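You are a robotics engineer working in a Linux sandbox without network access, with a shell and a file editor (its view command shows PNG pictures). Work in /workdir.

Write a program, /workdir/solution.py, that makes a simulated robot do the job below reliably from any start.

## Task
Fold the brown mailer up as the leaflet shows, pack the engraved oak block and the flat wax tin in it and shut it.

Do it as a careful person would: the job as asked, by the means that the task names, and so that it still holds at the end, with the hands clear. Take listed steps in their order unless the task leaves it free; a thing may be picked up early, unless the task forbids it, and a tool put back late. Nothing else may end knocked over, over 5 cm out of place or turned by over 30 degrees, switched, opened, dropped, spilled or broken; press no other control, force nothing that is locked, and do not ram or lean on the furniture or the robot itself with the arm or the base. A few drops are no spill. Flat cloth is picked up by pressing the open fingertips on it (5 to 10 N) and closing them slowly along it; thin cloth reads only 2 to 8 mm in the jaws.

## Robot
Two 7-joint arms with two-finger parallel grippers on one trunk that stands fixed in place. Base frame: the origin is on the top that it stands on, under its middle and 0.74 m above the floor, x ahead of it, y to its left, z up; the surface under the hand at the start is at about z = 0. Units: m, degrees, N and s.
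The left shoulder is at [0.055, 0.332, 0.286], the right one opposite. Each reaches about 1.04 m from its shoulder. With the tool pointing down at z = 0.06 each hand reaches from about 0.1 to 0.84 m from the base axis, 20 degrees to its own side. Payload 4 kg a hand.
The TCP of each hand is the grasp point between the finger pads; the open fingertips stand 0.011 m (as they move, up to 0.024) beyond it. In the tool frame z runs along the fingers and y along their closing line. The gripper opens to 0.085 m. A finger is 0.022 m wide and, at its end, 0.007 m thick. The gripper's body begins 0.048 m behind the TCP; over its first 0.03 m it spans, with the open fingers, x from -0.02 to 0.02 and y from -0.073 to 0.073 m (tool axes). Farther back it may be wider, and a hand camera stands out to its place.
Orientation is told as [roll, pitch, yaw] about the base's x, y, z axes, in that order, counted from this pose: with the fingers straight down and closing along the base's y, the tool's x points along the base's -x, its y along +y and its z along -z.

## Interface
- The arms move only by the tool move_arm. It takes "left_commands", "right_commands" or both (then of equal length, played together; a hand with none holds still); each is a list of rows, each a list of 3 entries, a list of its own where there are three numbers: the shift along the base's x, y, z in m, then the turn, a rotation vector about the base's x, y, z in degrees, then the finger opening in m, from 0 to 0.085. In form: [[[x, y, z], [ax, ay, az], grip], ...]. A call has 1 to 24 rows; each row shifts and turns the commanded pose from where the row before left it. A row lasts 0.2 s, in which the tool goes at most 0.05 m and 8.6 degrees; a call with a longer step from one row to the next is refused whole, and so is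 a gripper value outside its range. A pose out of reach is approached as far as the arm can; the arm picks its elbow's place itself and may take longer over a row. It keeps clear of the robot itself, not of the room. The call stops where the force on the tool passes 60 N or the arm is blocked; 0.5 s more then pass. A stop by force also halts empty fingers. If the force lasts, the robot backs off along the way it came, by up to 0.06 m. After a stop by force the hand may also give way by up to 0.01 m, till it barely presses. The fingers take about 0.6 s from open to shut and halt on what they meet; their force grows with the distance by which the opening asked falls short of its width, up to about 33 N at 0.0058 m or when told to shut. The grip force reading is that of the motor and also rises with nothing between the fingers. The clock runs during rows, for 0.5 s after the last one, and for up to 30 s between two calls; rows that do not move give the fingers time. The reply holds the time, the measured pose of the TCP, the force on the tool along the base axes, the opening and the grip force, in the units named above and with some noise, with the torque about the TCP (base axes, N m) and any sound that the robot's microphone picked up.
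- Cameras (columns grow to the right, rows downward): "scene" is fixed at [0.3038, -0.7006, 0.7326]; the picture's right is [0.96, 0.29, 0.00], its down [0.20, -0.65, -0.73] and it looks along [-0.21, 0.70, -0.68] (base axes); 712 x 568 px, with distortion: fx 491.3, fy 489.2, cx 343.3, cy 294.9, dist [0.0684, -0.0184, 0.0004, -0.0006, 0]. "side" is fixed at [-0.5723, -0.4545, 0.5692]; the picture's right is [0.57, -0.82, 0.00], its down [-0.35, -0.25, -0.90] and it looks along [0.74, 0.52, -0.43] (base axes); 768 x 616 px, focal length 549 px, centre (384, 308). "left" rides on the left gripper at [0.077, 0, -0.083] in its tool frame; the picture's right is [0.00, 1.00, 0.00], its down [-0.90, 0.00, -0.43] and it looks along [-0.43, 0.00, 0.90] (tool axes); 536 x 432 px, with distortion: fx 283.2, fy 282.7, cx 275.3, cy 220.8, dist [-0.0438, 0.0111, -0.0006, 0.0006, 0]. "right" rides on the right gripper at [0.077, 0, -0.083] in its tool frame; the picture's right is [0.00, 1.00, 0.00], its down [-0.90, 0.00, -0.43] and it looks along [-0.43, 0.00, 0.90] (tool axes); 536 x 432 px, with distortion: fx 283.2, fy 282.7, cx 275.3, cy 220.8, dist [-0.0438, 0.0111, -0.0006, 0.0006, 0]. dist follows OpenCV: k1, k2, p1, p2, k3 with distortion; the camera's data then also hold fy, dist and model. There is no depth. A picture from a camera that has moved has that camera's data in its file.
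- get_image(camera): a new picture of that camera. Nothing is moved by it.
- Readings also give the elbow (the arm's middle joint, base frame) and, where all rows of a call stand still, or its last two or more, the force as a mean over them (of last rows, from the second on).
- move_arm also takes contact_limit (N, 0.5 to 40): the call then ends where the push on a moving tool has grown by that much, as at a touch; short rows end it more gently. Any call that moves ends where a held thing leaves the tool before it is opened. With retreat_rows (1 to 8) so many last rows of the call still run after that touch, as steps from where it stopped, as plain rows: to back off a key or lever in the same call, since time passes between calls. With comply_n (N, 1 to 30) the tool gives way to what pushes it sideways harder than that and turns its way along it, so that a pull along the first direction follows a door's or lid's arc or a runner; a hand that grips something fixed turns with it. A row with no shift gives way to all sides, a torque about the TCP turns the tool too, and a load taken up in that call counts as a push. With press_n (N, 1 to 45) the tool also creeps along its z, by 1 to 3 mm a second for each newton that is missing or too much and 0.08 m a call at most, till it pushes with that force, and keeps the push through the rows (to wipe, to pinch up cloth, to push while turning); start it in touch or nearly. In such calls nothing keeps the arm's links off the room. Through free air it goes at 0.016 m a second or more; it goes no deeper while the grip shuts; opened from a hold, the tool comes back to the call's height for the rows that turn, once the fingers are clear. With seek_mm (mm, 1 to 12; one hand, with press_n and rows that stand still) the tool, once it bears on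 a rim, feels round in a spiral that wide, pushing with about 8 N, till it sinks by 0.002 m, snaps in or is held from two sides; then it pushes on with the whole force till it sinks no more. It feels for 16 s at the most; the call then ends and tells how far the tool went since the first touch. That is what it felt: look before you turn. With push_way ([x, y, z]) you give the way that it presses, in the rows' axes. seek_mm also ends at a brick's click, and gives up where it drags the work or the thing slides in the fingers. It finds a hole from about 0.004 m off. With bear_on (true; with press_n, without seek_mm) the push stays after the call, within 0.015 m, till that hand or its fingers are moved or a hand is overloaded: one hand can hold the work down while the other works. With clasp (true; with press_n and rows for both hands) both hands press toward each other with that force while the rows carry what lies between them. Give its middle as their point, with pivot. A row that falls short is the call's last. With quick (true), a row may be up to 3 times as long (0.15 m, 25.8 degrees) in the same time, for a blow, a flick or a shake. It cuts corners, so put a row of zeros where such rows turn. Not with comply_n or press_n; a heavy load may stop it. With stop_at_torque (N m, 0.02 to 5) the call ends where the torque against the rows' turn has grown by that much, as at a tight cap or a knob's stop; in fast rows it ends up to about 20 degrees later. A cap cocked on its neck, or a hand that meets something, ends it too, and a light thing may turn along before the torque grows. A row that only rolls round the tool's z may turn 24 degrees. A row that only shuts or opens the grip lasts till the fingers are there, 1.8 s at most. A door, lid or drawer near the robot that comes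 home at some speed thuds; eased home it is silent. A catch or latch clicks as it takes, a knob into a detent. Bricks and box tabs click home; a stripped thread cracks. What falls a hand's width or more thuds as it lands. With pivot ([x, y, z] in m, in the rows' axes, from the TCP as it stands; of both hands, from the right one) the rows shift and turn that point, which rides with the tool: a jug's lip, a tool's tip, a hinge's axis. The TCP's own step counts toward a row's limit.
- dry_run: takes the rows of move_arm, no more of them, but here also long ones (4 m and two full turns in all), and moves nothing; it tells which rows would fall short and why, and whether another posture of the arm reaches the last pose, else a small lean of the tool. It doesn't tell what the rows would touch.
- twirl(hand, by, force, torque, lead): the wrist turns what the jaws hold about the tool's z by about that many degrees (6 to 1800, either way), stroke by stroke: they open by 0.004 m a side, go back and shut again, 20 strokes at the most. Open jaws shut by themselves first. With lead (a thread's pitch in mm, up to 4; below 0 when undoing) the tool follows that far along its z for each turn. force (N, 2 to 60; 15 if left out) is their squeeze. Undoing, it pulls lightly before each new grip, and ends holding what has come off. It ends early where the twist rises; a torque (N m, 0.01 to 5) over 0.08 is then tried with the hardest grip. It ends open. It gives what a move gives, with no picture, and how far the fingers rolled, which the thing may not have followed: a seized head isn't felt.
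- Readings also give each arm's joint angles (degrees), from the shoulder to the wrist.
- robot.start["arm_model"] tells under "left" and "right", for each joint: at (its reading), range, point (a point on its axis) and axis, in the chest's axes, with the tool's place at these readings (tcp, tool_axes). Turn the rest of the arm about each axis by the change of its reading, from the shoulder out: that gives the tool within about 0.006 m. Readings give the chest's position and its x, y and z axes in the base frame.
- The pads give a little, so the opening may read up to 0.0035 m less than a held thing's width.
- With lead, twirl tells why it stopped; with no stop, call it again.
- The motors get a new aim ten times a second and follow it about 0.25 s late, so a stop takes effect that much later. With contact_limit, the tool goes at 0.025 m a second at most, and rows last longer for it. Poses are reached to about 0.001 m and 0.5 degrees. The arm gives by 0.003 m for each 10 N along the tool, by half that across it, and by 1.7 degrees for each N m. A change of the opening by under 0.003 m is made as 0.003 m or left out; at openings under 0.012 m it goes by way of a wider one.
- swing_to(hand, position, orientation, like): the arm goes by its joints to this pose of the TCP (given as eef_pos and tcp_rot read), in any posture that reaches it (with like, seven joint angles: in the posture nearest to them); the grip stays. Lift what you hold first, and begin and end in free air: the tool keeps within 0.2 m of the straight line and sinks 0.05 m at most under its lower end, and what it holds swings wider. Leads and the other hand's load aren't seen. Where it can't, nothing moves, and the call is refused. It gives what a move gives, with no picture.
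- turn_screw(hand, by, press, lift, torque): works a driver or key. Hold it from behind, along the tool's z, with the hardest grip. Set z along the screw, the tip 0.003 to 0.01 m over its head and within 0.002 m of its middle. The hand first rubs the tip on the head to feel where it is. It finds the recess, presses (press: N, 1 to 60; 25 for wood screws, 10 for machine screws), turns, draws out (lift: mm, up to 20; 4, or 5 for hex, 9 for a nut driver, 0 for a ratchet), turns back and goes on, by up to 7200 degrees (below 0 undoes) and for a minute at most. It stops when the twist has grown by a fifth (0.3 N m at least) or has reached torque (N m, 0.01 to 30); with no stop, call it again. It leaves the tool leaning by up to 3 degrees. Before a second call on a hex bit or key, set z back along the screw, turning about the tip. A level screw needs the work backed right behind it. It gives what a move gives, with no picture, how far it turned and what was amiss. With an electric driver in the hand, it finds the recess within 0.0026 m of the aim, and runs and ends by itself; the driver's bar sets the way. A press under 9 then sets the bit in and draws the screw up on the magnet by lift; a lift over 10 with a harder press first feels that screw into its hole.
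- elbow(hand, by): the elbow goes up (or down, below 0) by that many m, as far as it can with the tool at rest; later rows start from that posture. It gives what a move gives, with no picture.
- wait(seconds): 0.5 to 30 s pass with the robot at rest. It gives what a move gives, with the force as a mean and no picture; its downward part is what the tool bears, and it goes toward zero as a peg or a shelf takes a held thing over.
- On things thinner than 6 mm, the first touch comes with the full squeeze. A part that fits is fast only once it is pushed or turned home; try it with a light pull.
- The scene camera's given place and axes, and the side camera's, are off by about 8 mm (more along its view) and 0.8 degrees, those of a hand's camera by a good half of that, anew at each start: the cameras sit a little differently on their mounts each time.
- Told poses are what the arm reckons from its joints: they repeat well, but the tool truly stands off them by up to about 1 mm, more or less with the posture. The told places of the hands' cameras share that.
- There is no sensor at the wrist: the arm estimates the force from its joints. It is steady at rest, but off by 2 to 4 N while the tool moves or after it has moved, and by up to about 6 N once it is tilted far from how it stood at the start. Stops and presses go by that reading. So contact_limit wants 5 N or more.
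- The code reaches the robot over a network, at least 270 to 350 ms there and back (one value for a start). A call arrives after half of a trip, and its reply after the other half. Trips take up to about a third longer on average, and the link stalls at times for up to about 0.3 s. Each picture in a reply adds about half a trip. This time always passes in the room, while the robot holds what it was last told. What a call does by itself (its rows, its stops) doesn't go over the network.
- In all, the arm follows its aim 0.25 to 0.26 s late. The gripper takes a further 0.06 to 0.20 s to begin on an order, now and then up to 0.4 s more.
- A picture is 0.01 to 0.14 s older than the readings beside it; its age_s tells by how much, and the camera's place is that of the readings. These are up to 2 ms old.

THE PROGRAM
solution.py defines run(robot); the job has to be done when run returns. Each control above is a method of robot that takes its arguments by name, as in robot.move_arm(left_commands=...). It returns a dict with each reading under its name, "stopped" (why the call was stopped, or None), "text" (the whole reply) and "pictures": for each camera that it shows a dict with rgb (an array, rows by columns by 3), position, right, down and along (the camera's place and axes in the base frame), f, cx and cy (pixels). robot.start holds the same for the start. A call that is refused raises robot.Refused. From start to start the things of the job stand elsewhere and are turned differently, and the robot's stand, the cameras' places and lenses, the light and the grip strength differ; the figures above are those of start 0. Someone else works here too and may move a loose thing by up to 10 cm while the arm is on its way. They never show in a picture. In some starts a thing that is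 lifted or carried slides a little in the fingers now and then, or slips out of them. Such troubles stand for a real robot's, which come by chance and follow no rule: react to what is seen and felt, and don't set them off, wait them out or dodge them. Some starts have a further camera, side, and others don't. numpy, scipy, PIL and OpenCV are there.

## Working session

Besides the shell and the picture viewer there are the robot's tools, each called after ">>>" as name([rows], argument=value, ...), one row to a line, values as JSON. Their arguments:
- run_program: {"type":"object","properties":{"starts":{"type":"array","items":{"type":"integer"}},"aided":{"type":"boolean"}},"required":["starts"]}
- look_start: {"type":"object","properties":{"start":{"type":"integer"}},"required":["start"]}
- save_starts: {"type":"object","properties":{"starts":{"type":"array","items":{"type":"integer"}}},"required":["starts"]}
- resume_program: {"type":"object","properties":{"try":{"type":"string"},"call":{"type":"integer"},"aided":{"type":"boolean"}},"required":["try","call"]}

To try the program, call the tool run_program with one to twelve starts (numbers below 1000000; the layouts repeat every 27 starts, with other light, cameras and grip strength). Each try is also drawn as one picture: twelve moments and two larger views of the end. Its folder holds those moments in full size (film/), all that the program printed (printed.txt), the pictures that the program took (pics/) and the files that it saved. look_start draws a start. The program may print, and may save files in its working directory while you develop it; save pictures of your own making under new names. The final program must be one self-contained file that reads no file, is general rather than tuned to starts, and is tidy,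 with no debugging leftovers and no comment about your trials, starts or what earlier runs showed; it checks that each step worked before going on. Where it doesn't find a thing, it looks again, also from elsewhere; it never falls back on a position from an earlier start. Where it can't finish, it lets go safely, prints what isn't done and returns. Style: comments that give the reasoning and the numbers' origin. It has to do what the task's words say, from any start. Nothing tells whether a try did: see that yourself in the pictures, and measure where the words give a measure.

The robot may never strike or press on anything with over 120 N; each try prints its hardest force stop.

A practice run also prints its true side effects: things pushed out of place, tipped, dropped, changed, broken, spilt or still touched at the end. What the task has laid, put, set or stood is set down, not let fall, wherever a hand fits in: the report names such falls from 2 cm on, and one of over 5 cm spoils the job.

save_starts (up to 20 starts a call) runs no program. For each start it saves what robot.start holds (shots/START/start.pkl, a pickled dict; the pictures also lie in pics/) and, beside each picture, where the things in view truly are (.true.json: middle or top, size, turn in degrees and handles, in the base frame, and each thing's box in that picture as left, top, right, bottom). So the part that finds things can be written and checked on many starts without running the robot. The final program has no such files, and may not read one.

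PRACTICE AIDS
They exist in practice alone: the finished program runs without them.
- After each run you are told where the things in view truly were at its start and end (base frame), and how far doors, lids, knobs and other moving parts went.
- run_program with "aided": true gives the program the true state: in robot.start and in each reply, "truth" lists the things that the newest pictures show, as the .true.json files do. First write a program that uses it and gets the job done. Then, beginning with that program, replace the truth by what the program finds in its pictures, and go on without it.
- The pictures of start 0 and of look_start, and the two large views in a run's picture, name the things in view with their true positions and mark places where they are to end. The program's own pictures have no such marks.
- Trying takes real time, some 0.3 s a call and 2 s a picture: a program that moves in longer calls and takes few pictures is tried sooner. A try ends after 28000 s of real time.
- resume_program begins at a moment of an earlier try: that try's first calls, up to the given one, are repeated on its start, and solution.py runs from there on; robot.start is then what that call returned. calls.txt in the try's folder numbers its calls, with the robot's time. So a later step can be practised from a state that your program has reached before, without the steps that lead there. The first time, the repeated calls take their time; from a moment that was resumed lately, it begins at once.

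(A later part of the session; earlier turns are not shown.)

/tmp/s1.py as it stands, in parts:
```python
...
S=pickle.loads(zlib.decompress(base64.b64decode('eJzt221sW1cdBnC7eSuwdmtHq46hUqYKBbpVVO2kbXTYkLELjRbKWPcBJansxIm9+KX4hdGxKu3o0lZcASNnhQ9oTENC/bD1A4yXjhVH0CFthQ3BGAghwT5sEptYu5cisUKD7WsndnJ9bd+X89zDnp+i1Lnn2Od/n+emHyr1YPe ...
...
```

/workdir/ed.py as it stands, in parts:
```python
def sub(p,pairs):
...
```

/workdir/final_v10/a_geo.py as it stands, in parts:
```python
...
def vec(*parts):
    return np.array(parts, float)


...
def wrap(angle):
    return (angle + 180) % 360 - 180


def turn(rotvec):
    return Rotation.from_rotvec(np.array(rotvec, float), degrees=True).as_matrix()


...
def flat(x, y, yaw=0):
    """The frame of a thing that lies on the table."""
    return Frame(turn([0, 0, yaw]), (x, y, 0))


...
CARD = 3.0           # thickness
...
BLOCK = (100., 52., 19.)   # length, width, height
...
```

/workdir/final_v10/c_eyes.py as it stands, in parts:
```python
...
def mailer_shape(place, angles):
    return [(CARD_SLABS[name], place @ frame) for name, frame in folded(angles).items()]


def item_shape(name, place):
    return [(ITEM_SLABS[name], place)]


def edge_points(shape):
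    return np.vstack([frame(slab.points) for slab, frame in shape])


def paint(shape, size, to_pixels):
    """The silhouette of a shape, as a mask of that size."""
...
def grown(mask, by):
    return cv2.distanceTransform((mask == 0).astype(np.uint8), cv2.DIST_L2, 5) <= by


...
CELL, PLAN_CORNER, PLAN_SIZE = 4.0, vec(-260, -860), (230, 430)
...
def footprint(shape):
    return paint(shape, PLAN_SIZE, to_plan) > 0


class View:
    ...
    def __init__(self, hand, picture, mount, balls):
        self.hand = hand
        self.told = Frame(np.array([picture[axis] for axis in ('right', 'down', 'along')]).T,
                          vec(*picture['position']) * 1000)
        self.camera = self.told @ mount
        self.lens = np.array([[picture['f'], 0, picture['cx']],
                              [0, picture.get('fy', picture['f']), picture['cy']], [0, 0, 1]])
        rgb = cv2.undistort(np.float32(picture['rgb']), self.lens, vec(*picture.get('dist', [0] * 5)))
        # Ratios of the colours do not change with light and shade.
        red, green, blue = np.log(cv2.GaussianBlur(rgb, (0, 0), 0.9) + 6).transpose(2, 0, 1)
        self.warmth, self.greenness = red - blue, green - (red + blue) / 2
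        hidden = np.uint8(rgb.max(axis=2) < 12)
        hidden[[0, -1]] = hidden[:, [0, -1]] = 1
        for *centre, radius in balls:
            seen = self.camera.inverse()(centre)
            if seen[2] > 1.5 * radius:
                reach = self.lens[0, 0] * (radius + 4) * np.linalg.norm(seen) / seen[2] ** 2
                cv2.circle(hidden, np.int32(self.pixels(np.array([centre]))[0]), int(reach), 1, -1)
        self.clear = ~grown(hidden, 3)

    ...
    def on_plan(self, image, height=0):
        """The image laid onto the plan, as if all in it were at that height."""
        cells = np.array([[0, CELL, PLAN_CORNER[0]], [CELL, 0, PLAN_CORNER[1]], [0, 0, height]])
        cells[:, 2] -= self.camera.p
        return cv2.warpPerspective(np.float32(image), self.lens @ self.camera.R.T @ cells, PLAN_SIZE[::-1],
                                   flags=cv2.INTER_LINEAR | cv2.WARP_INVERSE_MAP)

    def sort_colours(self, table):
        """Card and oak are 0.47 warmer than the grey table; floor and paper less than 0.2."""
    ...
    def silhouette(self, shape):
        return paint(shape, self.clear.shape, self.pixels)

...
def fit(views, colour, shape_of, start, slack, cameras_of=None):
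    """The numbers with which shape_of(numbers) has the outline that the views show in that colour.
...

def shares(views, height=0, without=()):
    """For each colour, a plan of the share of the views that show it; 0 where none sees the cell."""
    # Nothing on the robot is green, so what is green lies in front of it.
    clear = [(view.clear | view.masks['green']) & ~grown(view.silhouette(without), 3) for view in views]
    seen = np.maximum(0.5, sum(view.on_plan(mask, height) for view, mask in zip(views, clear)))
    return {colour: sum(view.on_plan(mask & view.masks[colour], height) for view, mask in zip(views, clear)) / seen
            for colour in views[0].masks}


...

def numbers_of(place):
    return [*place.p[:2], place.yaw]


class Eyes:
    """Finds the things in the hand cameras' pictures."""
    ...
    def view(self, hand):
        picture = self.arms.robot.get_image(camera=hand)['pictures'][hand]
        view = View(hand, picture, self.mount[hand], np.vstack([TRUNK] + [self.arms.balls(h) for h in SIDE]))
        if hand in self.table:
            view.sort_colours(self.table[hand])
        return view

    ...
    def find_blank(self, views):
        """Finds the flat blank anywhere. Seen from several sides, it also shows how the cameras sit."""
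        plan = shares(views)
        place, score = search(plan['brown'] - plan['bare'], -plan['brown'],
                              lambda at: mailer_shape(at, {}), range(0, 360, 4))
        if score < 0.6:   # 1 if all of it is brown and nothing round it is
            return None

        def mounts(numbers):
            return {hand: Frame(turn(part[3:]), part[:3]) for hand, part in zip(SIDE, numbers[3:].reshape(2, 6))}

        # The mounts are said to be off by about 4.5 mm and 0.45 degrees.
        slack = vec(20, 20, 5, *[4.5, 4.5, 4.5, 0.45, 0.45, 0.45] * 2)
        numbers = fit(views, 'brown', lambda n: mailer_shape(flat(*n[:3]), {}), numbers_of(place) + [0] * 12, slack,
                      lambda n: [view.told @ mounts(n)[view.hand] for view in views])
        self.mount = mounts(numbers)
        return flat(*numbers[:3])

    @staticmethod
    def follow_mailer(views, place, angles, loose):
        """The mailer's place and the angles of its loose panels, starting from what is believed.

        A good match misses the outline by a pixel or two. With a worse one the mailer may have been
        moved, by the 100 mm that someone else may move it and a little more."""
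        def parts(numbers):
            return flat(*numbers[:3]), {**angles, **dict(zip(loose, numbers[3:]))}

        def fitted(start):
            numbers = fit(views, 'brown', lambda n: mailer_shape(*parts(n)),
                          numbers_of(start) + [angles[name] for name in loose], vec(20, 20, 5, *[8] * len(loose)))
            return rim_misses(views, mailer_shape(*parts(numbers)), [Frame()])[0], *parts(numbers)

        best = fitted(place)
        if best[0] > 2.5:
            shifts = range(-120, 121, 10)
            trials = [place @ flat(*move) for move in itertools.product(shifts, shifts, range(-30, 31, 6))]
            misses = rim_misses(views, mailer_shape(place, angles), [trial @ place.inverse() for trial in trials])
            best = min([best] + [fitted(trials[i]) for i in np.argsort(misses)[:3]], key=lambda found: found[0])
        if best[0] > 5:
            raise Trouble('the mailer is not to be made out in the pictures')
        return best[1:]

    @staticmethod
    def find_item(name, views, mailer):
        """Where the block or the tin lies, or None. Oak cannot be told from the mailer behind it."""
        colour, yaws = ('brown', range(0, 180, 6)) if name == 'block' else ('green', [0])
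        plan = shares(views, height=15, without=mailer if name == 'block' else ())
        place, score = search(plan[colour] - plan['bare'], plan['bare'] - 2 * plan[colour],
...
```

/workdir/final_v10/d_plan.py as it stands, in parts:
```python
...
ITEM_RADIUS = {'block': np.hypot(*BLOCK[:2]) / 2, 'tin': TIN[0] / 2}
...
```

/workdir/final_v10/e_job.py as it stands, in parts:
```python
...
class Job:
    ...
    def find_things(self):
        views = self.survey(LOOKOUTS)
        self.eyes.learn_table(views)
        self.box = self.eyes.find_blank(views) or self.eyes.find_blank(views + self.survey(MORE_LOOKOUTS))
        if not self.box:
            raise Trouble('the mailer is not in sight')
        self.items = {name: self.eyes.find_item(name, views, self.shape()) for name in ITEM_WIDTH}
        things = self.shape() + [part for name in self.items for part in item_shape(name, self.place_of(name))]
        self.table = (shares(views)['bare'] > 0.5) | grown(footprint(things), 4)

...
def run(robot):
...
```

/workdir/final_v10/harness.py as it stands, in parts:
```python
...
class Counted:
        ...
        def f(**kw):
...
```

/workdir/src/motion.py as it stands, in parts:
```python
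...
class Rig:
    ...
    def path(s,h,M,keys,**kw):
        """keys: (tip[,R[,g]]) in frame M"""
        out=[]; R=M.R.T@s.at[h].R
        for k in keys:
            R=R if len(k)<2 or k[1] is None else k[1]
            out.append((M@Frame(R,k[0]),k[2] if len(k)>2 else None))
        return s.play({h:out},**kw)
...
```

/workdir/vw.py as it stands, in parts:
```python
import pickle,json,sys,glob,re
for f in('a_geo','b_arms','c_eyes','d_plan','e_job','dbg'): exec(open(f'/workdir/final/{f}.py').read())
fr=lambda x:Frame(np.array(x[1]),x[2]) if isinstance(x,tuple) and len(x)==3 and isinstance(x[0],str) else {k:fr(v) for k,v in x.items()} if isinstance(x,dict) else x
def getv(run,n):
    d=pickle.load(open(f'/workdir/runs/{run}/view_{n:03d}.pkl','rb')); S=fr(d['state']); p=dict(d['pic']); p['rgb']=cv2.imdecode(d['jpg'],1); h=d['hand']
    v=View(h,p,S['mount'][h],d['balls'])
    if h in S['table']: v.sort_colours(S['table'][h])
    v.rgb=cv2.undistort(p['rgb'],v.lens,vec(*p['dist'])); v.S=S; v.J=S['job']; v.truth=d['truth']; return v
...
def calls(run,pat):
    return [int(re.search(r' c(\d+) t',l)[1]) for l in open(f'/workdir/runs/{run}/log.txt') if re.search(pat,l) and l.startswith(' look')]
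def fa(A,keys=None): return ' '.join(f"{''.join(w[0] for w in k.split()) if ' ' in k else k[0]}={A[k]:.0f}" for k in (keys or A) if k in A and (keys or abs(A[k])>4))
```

```bash
cd /workdir; cat > /tmp/p52.py <<'E'
import sys; sys.path.insert(0,'/workdir')
from ed import sub
p='/workdir/final/c_eyes.py'; s=open(p).read().replace('.masks','.layers'); open(p,'w').write(s)
p='/workdir/vw.py'; s=open(p).read().replace('.masks','.layers'); open(p,'w').write(s)
sub('c_eyes',[
("        hidden = np.uint8(rgb.max(axis=2) < 12)\n","        self.layers = {'relief': green - cv2.GaussianBlur(green, (0, 0), 8)}   # light and dark, less the shading\n        hidden = np.uint8(rgb.max(axis=2) < 12)\n"),
("""        self.layers = {'brown': (warmth > 0.27) & (greenness < 0.2), 'bare': tint < 0.065,
                      'green': ndimage.binary_fill_holes((greenness > 0.16) & (warmth < 0.3))}
""","""        self.layers.update(brown=(warmth > 0.27) & (greenness < 0.2), bare=tint < 0.065,
                           green=ndimage.binary_fill_holes((greenness > 0.16) & (warmth < 0.3)))
"""),
(("def shares(views","def numbers_of"),
'''def merged(views, height=0, without=()):
    """For each layer, a plan of its mean over the views that see the cell; 0 where none does."""
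    # Nothing on the robot is green, so what is green lies in front of it.
    clear = [(view.clear | view.layers['green']) & ~grown(view.silhouette(without), 3) for view in views]
    seen = np.maximum(0.5, sum(view.on_plan(mask, height) for view, mask in zip(views, clear)))
    return {name: sum(view.on_plan(mask * view.layers[name], height) for view, mask in zip(views, clear)) / seen
            for name in views[0].layers}


def mean_under(plan, weights):
    """The plan's weighted mean round each cell."""
    return cv2.filter2D(np.float32(plan), -1, weights / abs(weights).sum(), borderType=cv2.BORDER_CONSTANT)


def cover(inside, around, shape):
    """For a shape moved to each cell: how much it covers of one plan, plus how much of another rings it."""
    half = int(np.linalg.norm(edge_points(shape), axis=1).max() / CELL) + 8
    body = paint(shape, (2 * half + 1,) * 2, lambda points: points[:, 1::-1] / CELL + half)
    return mean_under(inside, body) + mean_under(around, grown(body, 7) & ~grown(body, 2))


def block_outline(relief, yaw):
    """For the block at each cell: the least of the steps from dark to light across its four sides."""
    u, v = np.einsum('ij,ikl->jkl', turn([0, 0, yaw])[:2, :2], CELL * np.mgrid[-16:17, -16:17])
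    sides = [(sign * across - far / 2, abs(along) < wide / 2 - CELL) for sign in (1, -1)
             for across, along, (far, wide) in ((u, v, BLOCK[:2]), (v, u, BLOCK[1::-1]))]
    return 2 * np.min([mean_under(relief, -out * np.exp(-(out / CELL) ** 2) * beside) for out, beside in sides], axis=0)


def search(rate, yaws):
    """The best place and its score. rate(yaw) is a plan of the scores of a thing turned so."""
    yaw, scores = max(((yaw, rate(yaw)) for yaw in yaws), key=lambda option: option[1].max())
    cell = np.unravel_index(scores.argmax(), scores.shape)
    return flat(*(PLAN_CORNER + CELL * vec(*cell)), yaw), scores[cell]


'''),
("""        plan = shares(views)
        place, score = search(plan['brown'] - plan['bare'], -plan['brown'],
                              lambda at: mailer_shape(at, {}), range(0, 360, 4))
""","""        plan = merged(views)
        place, score = search(lambda yaw: cover(plan['brown'] - plan['bare'], -plan['brown'],
                                                mailer_shape(flat(0, 0, yaw), {})), range(0, 360, 4))
"""),
])
p='/workdir/final/c_eyes.py'; s=open(p).read(); i=s.index("    @staticmethod\n    def find_item")
s=s[:i]+'''    @staticmethod
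    def find_item(name, views, mailer):
        """Where the block or the tin lies, or None. It is looked for by its colour first."""
        if name == 'tin':
            colour, yaws, plan = 'green', [0], merged(views, height=15)
            ground = plan['bare'] + plan['brown'] * footprint(mailer)
        else:
            colour, yaws, plan = 'brown', range(0, 180, 6), merged(views, height=15, without=mailer)
            ground = plan['bare']
        place, score = search(lambda yaw: cover(plan[colour] - ground, ground - 2 * plan[colour],
                                                item_shape(name, flat(0, 0, yaw))), yaws)
        if score > 1.15:   # 1 for its colour and 1 for bare ground all round; bare ground alone makes 0
            return flat(*fit(views, colour, lambda n: item_shape(name, flat(*n)), numbers_of(place), vec(20, 20, 20)))
        if name == 'tin':
            return None
        # Oak has the colour of card. But on the mailer, the block's top shows light against its own
        # sides and shadow, by about 0.2; creases and folds make 0.05 at most.
        plan, near = merged(views, height=BLOCK[2] + CARD / 2), grown(footprint(mailer), ITEM_RADIUS[name] / CELL)
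        place, score = search(lambda yaw: block_outline(plan['relief'], yaw) * near * (plan['brown'] > 0.8),
                              range(0, 180, 3))
        return place if score > 0.085 else None
'''
open(p,'w').write(s)
sub('e_job',[("shares(views)['bare']","merged(views)['bare']")])
E
python3 /tmp/p52.py; cat > /tmp/m6.py <<'E'
exec(open('/workdir/vw.py').read())
import time,os
_s=search; SC=[]
def search(r,y): x=_s(r,y); SC.append(round(float(x[1]),2)); return x
def one(run):
    log=open(f'/workdir/runs/{run}/log.txt').read(); ns=sorted(int(f[-7:-4]) for f in glob.glob(f'/workdir/runs/{run}/view_*.pkl')); out=[]; prev=0
    for m in re.finditer(r'item (\w+) c(\d+) (None|\(.*?\)) \| true \[ *([-\d.]+) +([-\d.]+) +([-\d.]+) *\] ([-\d.]+)',log):
        name,n=m[1],int(m[2]); i=ns.index(n); survey=ns[i-1]==n-1
        vs=[getv(run,k) for k in (ns[max(0,i-7):i+1] if survey else [n])]; ref=getv(run,ns[min(len(ns)-1,max(i,8))])
        for v in vs: v.camera=v.told@ref.S['mount'][v.hand]; v.sort_colours(ref.S['table'][v.hand])
        J=ref.J if n<=17 else vs[-1].J; SC.clear(); t=time.time(); r=Eyes.find_item(name,vs,mailer_shape(J['box'],J['angles']))
        out.append(f"{name[0]}{n}{SC}"+(f"e{np.hypot(r.p[0]-float(m[4]),r.p[1]-float(m[5])):.0f}"+(f",{wrap(2*(r.yaw-float(m[7])))/2:.0f}" if name=='block' else '') if r else 'None'))
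        if len(out)>7: break
    return run[-3:]+' '+' '.join(out)+f' {time.time()-t:.1f}s'
from multiprocessing import Pool
with Pool(2) as p: print('\n'.join(p.map(one,[os.path.basename(d) for a in sys.argv[1:] for d in sorted(glob.glob(f'/workdir/runs/{a}*'))])))
E
python3 /tmp/m6.py 095 092
```

```text
109 b17[1.88]e3,1 t17[1.85]e2 b22[1.94]e3,0 t38[1.82]e1 b304[1.95]e3,0 t321[1.9]e0 0.0s
125 b17[1.9]e1,0 t17[1.89]e2 b22[1.96]e4,-0 t38[1.88]e4 b289[1.99]e3,0 t306[1.67]e4 0.0s
137 b17[1.82]e10,0 t17[1.89]e2 t22[1.92]e2 b294[1.94]e2,-0 t311[1.87]e1 0.0s
138 b17[1.85]e2,0 t17[1.73]e1 b22[1.92]e1,0 t38[1.72]e1 b291[1.98]e2,-0 t308[1.88]e2 0.0s
141 b17[1.92]e3,0 t17[1.89]e1 t22[1.87]e3 b310[1.94]e1,0 t327[1.88]e3 0.0s
142 b17[1.81]e3,0 t17[1.88]e1 b22[1.84]e1,0 b293[1.94]e1,-0 t310[1.95]e1 t325[1.76]e0 0.0s
145 b17[1.76]e1,0 t17[1.89]e1 b22[1.48]e1,0 t38[1.87]e1 b291[1.95]e2,0 t308[1.88]e1 0.0s
146 b17[1.92]e2,0 t17[1.91]e2 b22[1.93]e0,-0 b53[0.97, 0.26]e1,1 b66[1.01, 0.23]e1,1 b87[0.96, 0.26]e1,1 b100[1.0, 0.24]e1,1 b121[0.97, 0.27]e1,1 1.7s
149 b17[1.94]e1,-0 t17[1.88]e4 b22[1.89]e2,-0 b306[1.93]e2,0 t323[1.9]e2 0.0s
150 b17[1.91]e2,-0 t17[1.86]e4 t22[1.88]e2 b277[1.92]e2,-0 t294[1.87]e2 0.0s
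153 b17[1.72]e1,-1 t17[1.89]e2 b22[1.49]e1,0 t38[1.87]e2 b315[1.94]e2,-0 b343[1.53]e1,-0 b348[1.95]e2,1 t364[1.9]e3 0.0s
154 b17[1.85]e3,0 t17[1.88]e3 b22[1.77]e2,1 t38[1.95]e2 b291[1.99]e2,1 t308[1.9]e1 t336[1.87]e1 t341[1.88]e1 0.0s
t28 b17[1.86]e4,1 t17[1.83]e1 b22[1.98]e3,0 t38[1.78]e2 b307[1.95]e2,-0 b335[1.87]e2,-1 b340[1.91]e2,-0 t357[1.88]e2 0.0s
t29 b17[1.88]e4,-0 t17[1.9]e2 t22[1.9]e3 b293[1.94]e1,-0 t310[1.89]e4 0.0s
t31 b17[1.92]e1,-1 t17[1.9]e2 b22[1.91]e2,-0 b307[1.99]e3,-0 t324[1.92]e2 0.0s
t32 b17[1.86]e1,0 t17[1.85]e0 b22[1.99]e3,0 t38[1.87]e2 b290[1.93]e2,-0 t307[1.86]e2 0.0s
t35 b17[1.83]e1,0 t17[1.86]e2 b22[1.83]e3,-0 b50[1.83]e1,1 b55[1.8]e4,0 t71[1.87]e1 b342[1.96]e3,1 t359[1.85]e2 0.0s
t47 b17[1.8]e2,-0 t17[1.86]e0 t22[1.87]e1 b293[1.93]e2,0 t309[1.87]e1 0.0s
t49 b17[1.93]e2,-0 t17[1.87]e2 b22[1.94]e2,-0 b274[1.96]e1,-0 t291[1.9]e0 0.0s
t53 b17[1.88]e3,0 t17[1.88]e1 t22[1.92]e2 b290[1.91]e2,0 t307[1.89]e2 0.0s
t60 b17[1.93]e1,-0 t17[1.87]e1 t22[1.83]e2 b290[1.93]e4,0 b316[1.61]e2,0 b321[1.88]e2,-0 b336[1.93]e2,1 t352[1.89]e1 0.0s
t64 b17[1.81]e2,0 t17[1.91]e3 b22[1.94]e1,0 t38[1.9]e2 t65[1.89]e2 t70[1.86]e1 b324[1.97]e1,-0 t341[1.91]e0 0.0s
t66 b17[1.75]e3,0 t17[1.87]e1 b22[1.73]e4,0 t38[1.89]e1 b307[2.0]e4,-1 t324[1.86]e1 0.0s
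t75 b17[1.86]e1,0 t17[1.9]e4 b22[1.95]e2,1 t38[1.9]e1 b320[1.96]e2,-1 t337[1.87]e1 0.0s
```

```bash
cd /workdir && ls && wc -l final/*.py && cat final/c_eyes.py
```

```text
build.py
chain.py
e1.py
e2.py
e3.py
e4.py
e5.py
e6.py
e7.py
e8.py
ed.py
ends.py
exp.py
final
final_v0
final_v1
final_v10
final_v2
final_v3
final_v4
final_v5
final_v6
final_v7
final_v8_inside
final_v9
geo.py
lay.py
lg.sh
lib0.py
lib1.py
mast.py
mk.sh
mk2.sh
model.py
mont.py
pics
rect.py
runs
shots
sim.py
solution.py
solution_093.py
src
start0
summ.py
t1.py
t10.py
t11.py
t12.py
t13.py
t14.py
t15.py
t16.py
t17.py
t18.py
t19.py
t2.py
t20.py
t21.py
t3.py
t4.py
t5.py
t6.py
t7.py
t8.py
t9.py
top.py
v
vt.py
vw.py
x1.py
x2.py
x3.py
  171 final/a_geo.py
  229 final/b_arms.py
  297 final/c_eyes.py
  279 final/d_plan.py
   25 final/dbg.py
  806 final/e_job.py
   82 final/harness.py
 1889 total
# ---------------------------------------------------------------- shapes as the cameras see them

class Slab:
    """An upright prism: its faces, and points along its edges."""

    def __init__(self, outline, top, bottom=0):
        low, high = (np.c_[np.array(outline, float), np.full(len(outline), z)] for z in (bottom, top))
        after = np.roll(np.arange(len(low)), -1)
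        self.corners = np.vstack([low, high])
        self.faces = [np.arange(len(low)), np.arange(len(low)) + len(low)]
        self.faces += [np.array([i, j, j + len(low), i + len(low)]) for i, j in enumerate(after)]
        self.points = np.vstack([np.linspace(a, b, 1 + int(np.linalg.norm(b - a) / 6), endpoint=False)
                                 for ring in (low, high) for a, b in zip(ring, ring[after])])


CARD_SLABS = {name: Slab(panel[3], CARD) for name, panel in PANELS.items()}
# Of the tin only the green lid counts: its body is as grey as the table.
ITEM_SLABS = {'block': Slab([(a * BLOCK[0] / 2, b * BLOCK[1] / 2) for a, b in ((1, 1), (-1, 1), (-1, -1), (1, -1))],
                            BLOCK[2]),
              'tin': Slab([TIN[0] / 2 * vec(cosd(a), sind(a)) for a in range(0, 360, 15)], TIN[2], bottom=14)}


def mailer_shape(place, angles):
    return [(CARD_SLABS[name], place @ frame) for name, frame in folded(angles).items()]


def item_shape(name, place):
    return [(ITEM_SLABS[name], place)]


def edge_points(shape):
    return np.vstack([frame(slab.points) for slab, frame in shape])


def paint(shape, size, to_pixels):
    """The silhouette of a shape, as a mask of that size."""
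    mask = np.zeros(size, np.uint8)
    for slab, frame in shape:
        corners = np.round(to_pixels(frame(slab.corners)) * 16).astype(np.int32)
        for face in slab.faces:
            cv2.fillPoly(mask, [corners[face]], 1, shift=4)
    return mask


def grown(mask, by):
    return cv2.distanceTransform((mask == 0).astype(np.uint8), cv2.DIST_L2, 5) <= by


# A plan of the table as far as the arms reach: rows along x, columns along y.
CELL, PLAN_CORNER, PLAN_SIZE = 4.0, vec(-260, -860), (230, 430)


def to_plan(points):
    """(column, row) of the cells under these points."""
    return ((np.asarray(points)[..., :2] - PLAN_CORNER) / CELL)[..., ::-1]


def sample(image, pixels):
    return ndimage.map_coordinates(image, pixels.T[::-1], order=1, mode='nearest')


def footprint(shape):
    return paint(shape, PLAN_SIZE, to_plan) > 0


class View:
    """A hand camera's picture without its distortion, and what in it the robot hides."""

    def __init__(self, hand, picture, mount, balls):
        self.hand = hand
        self.told = Frame(np.array([picture[axis] for axis in ('right', 'down', 'along')]).T,
                          vec(*picture['position']) * 1000)
        self.camera = self.told @ mount
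        self.lens = np.array([[picture['f'], 0, picture['cx']],
                              [0, picture.get('fy', picture['f']), picture['cy']], [0, 0, 1]])
        rgb = cv2.undistort(np.float32(picture['rgb']), self.lens, vec(*picture.get('dist', [0] * 5)))
        # Ratios of the colours do not change with light and shade.
        red, green, blue = np.log(cv2.GaussianBlur(rgb, (0, 0), 0.9) + 6).transpose(2, 0, 1)
        self.warmth, self.greenness = red - blue, green - (red + blue) / 2
        self.layers = {'relief': green - cv2.GaussianBlur(green, (0, 0), 8)}   # light and dark, less the shading
        hidden = np.uint8(rgb.max(axis=2) < 12)
        hidden[[0, -1]] = hidden[:, [0, -1]] = 1
        for *centre, radius in balls:
            seen = self.camera.inverse()(centre)
            if seen[2] > 1.5 * radius:
                reach = self.lens[0, 0] * (radius + 4) * np.linalg.norm(seen) / seen[2] ** 2
                cv2.circle(hidden, np.int32(self.pixels(np.array([centre]))[0]), int(reach), 1, -1)
        self.clear = ~grown(hidden, 3)

    def pixels(self, points, camera=None):
        seen = (camera or self.camera).inverse()(points) @ self.lens.T
        return seen[:, :2] / np.maximum(seen[:, 2:], 20)

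    def on_plan(self, image, height=0):
        """The image laid onto the plan, as if all in it were at that height."""
        cells = np.array([[0, CELL, PLAN_CORNER[0]], [CELL, 0, PLAN_CORNER[1]], [0, 0, height]])
        cells[:, 2] -= self.camera.p
        return cv2.warpPerspective(np.float32(image), self.lens @ self.camera.R.T @ cells, PLAN_SIZE[::-1],
                                   flags=cv2.INTER_LINEAR | cv2.WARP_INVERSE_MAP)

    def sort_colours(self, table):
        """Card and oak are 0.47 warmer than the grey table; floor and paper less than 0.2."""
        warmth, greenness = self.warmth - table[0], self.greenness - table[1]
        tint = np.hypot(*(cv2.GaussianBlur(part, (0, 0), 1.5) for part in (warmth, greenness)))
        self.layers.update(brown=(warmth > 0.27) & (greenness < 0.2), bare=tint < 0.065,
                           green=ndimage.binary_fill_holes((greenness > 0.16) & (warmth < 0.3)))
        self.outside = {}
        for colour in ('brown', 'green'):
            mask = np.uint8(self.layers[colour])
            self.outside[colour] = (cv2.distanceTransform(1 - mask, cv2.DIST_L2, 5)
                                    - cv2.distanceTransform(mask, cv2.DIST_L2, 5) + mask - 0.5)

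    def silhouette(self, shape):
        return paint(shape, self.clear.shape, self.pixels)

    def rim(self, shape):
        """Which of the shape's edge points lie on its silhouette, in plain view."""
        pixels = self.pixels(edge_points(shape))
        depth = cv2.distanceTransform(self.silhouette(shape), cv2.DIST_L2, 5)
        return (sample(depth, pixels) < 1.6) & (sample(np.float32(self.clear), pixels) > 0.99)


def fit(views, colour, shape_of, start, slack, cameras_of=None):
    """The numbers with which shape_of(numbers) has the outline that the views show in that colour.

    `slack` is how far each number may be off. The weight of far misses falls from pass to pass, so
    that neighbours of the same colour and things in the way count little in the end."""
    cameras_of = cameras_of or (lambda numbers: [view.camera for view in views])
    numbers = start = np.array(start, float)
    for tolerance in (12, 5, 2, 1):
        for view, camera in zip(views, cameras_of(numbers)):
            view.camera = camera
        rims = [view.rim(shape_of(numbers)) for view in views]

        def misses(trial):
            points = edge_points(shape_of(trial))
            off = np.concatenate([sample(view.outside[colour], view.pixels(points[rim], camera))
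                                  for view, rim, camera in zip(views, rims, cameras_of(trial))])
            return np.r_[tolerance * np.arctan(off / tolerance), 8 * (trial - start) / slack]

        def slopes(trial):
            return np.array([misses(trial + nudge) - misses(trial - nudge)
                             for nudge in np.diag(slack) / 40]).T * 20 / slack

        numbers = optimize.least_squares(misses, numbers, slopes, x_scale=slack, max_nfev=8).x
    return numbers


def misfit(views, shape):
    """In how many pixels the shape and the brown in the pictures disagree."""
    return sum((((view.silhouette(shape) > 0) != view.layers['brown']) & view.clear).sum() for view in views)


def rim_misses(views, shape, moves):
    """For each move of the whole shape, the mean distance in pixels from its rim to a brown outline.

    It is capped at 12, so that things in the way count little; what is out of view counts 8."""
    points, misses = edge_points(shape), []
    for view in views:
        rim = points[view.rim(shape)][::3]
        chart = np.where(view.clear, np.minimum(abs(view.outside['brown']), 12), 8)
        pixels = view.pixels(np.vstack([move(rim) for move in moves]))
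        misses.append(sample(chart, pixels).reshape(len(moves), -1))
    misses = np.hstack(misses)
    return misses.mean(axis=1) if misses.shape[1] > 15 else np.full(len(moves), 12.)


def merged(views, height=0, without=()):
    """For each layer, a plan of its mean over the views that see the cell; 0 where none does."""
    # Nothing on the robot is green, so what is green lies in front of it.
    clear = [(view.clear | view.layers['green']) & ~grown(view.silhouette(without), 3) for view in views]
    seen = np.maximum(0.5, sum(view.on_plan(mask, height) for view, mask in zip(views, clear)))
    return {name: sum(view.on_plan(mask * view.layers[name], height) for view, mask in zip(views, clear)) / seen
            for name in views[0].layers}


def mean_under(plan, weights):
    """The plan's weighted mean round each cell."""
    return cv2.filter2D(np.float32(plan), -1, weights / abs(weights).sum(), borderType=cv2.BORDER_CONSTANT)


def cover(inside, around, shape):
    """For a shape moved to each cell: how much it covers of one plan, plus how much of another rings it."""
    half = int(np.linalg.norm(edge_points(shape), axis=1).max() / CELL) + 8
    body = paint(shape, (2 * half + 1,) * 2, lambda points: points[:, 1::-1] / CELL + half)
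    return mean_under(inside, body) + mean_under(around, grown(body, 7) & ~grown(body, 2))


def block_outline(relief, yaw):
    """For the block at each cell: the least of the steps from dark to light across its four sides."""
    u, v = np.einsum('ij,ikl->jkl', turn([0, 0, yaw])[:2, :2], CELL * np.mgrid[-16:17, -16:17])
    sides = [(sign * across - far / 2, abs(along) < wide / 2 - CELL) for sign in (1, -1)
             for across, along, (far, wide) in ((u, v, BLOCK[:2]), (v, u, BLOCK[1::-1]))]
    return 2 * np.min([mean_under(relief, -out * np.exp(-(out / CELL) ** 2) * beside) for out, beside in sides], axis=0)


def search(rate, yaws):
    """The best place and its score. rate(yaw) is a plan of the scores of a thing turned so."""
    yaw, scores = max(((yaw, rate(yaw)) for yaw in yaws), key=lambda option: option[1].max())
    cell = np.unravel_index(scores.argmax(), scores.shape)
    return flat(*(PLAN_CORNER + CELL * vec(*cell)), yaw), scores[cell]


def numbers_of(place):
    return [*place.p[:2], place.yaw]


class Eyes:
    """Finds the things in the hand cameras' pictures."""

    def __init__(self, arms):
        self.arms = arms
        self.mount = {hand: Frame() for hand in SIDE}   # how each camera sits off its told place
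        self.table = {}                                 # the table's colour in each camera

    def view(self, hand):
        picture = self.arms.robot.get_image(camera=hand)['pictures'][hand]
        view = View(hand, picture, self.mount[hand], np.vstack([TRUNK] + [self.arms.balls(h) for h in SIDE]))
        if hand in self.table:
            view.sort_colours(self.table[hand])
        return view

    def learn_table(self, views):
        """Before the shoulders lie the blank and the table, which is the bluer of the two."""
        near = footprint([(Slab([(60, -400), (270, -400), (270, 400), (60, 400)], 0), Frame())])
        for hand in SIDE:
            own = [view for view in views if view.hand == hand]
            warmth, greenness = np.hstack([[view.on_plan(part)[near & (view.on_plan(view.clear) > 0.99)]
                                            for part in (view.warmth, view.greenness)] for view in own])
            grey = warmth < np.percentile(warmth, 10) + 0.15
            self.table[hand] = np.median(warmth[grey]), np.median(greenness[grey])
            for view in own:
                view.sort_colours(self.table[hand])

    def find_blank(self, views):
        """Finds the flat blank anywhere. Seen from several sides, it also shows how the cameras sit."""
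        plan = merged(views)
        place, score = search(lambda yaw: cover(plan['brown'] - plan['bare'], -plan['brown'],
                                                mailer_shape(flat(0, 0, yaw), {})), range(0, 360, 4))
        if score < 0.6:   # 1 if all of it is brown and nothing round it is
            return None

        def mounts(numbers):
            return {hand: Frame(turn(part[3:]), part[:3]) for hand, part in zip(SIDE, numbers[3:].reshape(2, 6))}

        # The mounts are said to be off by about 4.5 mm and 0.45 degrees.
        slack = vec(20, 20, 5, *[4.5, 4.5, 4.5, 0.45, 0.45, 0.45] * 2)
        numbers = fit(views, 'brown', lambda n: mailer_shape(flat(*n[:3]), {}), numbers_of(place) + [0] * 12, slack,
                      lambda n: [view.told @ mounts(n)[view.hand] for view in views])
        self.mount = mounts(numbers)
        return flat(*numbers[:3])

    @staticmethod
    def follow_mailer(views, place, angles, loose):
        """The mailer's place and the angles of its loose panels, starting from what is believed.

        A good match misses the outline by a pixel or two. With a worse one the mailer may have been
        moved, by the 100 mm that someone else may move it and a little more."""
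        def parts(numbers):
            return flat(*numbers[:3]), {**angles, **dict(zip(loose, numbers[3:]))}

        def fitted(start):
            numbers = fit(views, 'brown', lambda n: mailer_shape(*parts(n)),
                          numbers_of(start) + [angles[name] for name in loose], vec(20, 20, 5, *[8] * len(loose)))
            return rim_misses(views, mailer_shape(*parts(numbers)), [Frame()])[0], *parts(numbers)

        best = fitted(place)
        if best[0] > 2.5:
            shifts = range(-120, 121, 10)
            trials = [place @ flat(*move) for move in itertools.product(shifts, shifts, range(-30, 31, 6))]
            misses = rim_misses(views, mailer_shape(place, angles), [trial @ place.inverse() for trial in trials])
            best = min([best] + [fitted(trials[i]) for i in np.argsort(misses)[:3]], key=lambda found: found[0])
        if best[0] > 5:
            raise Trouble('the mailer is not to be made out in the pictures')
        return best[1:]

    @staticmethod
    def find_item(name, views, mailer):
        """Where the block or the tin lies, or None. It is looked for by its colour first."""
        if name == 'tin':
            colour, yaws, plan = 'green', [0], merged(views, height=15)
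            ground = plan['bare'] + plan['brown'] * footprint(mailer)
        else:
            colour, yaws, plan = 'brown', range(0, 180, 6), merged(views, height=15, without=mailer)
            ground = plan['bare']
        place, score = search(lambda yaw: cover(plan[colour] - ground, ground - 2 * plan[colour],
                                                item_shape(name, flat(0, 0, yaw))), yaws)
        if score > 1.15:   # 1 for its colour and 1 for bare ground all round; bare ground alone makes 0
            return flat(*fit(views, colour, lambda n: item_shape(name, flat(*n)), numbers_of(place), vec(20, 20, 20)))
        if name == 'tin':
            return None
        # Oak has the colour of card. But on the mailer, the block's top shows light against its own
        # sides and shadow, by about 0.2; creases and folds make 0.05 at most.
        plan, near = merged(views, height=BLOCK[2] + CARD / 2), grown(footprint(mailer), ITEM_RADIUS[name] / CELL)
        place, score = search(lambda yaw: block_outline(plan['relief'], yaw) * near * (plan['brown'] > 0.8),
                              range(0, 180, 3))
        return place if score > 0.085 else None
```

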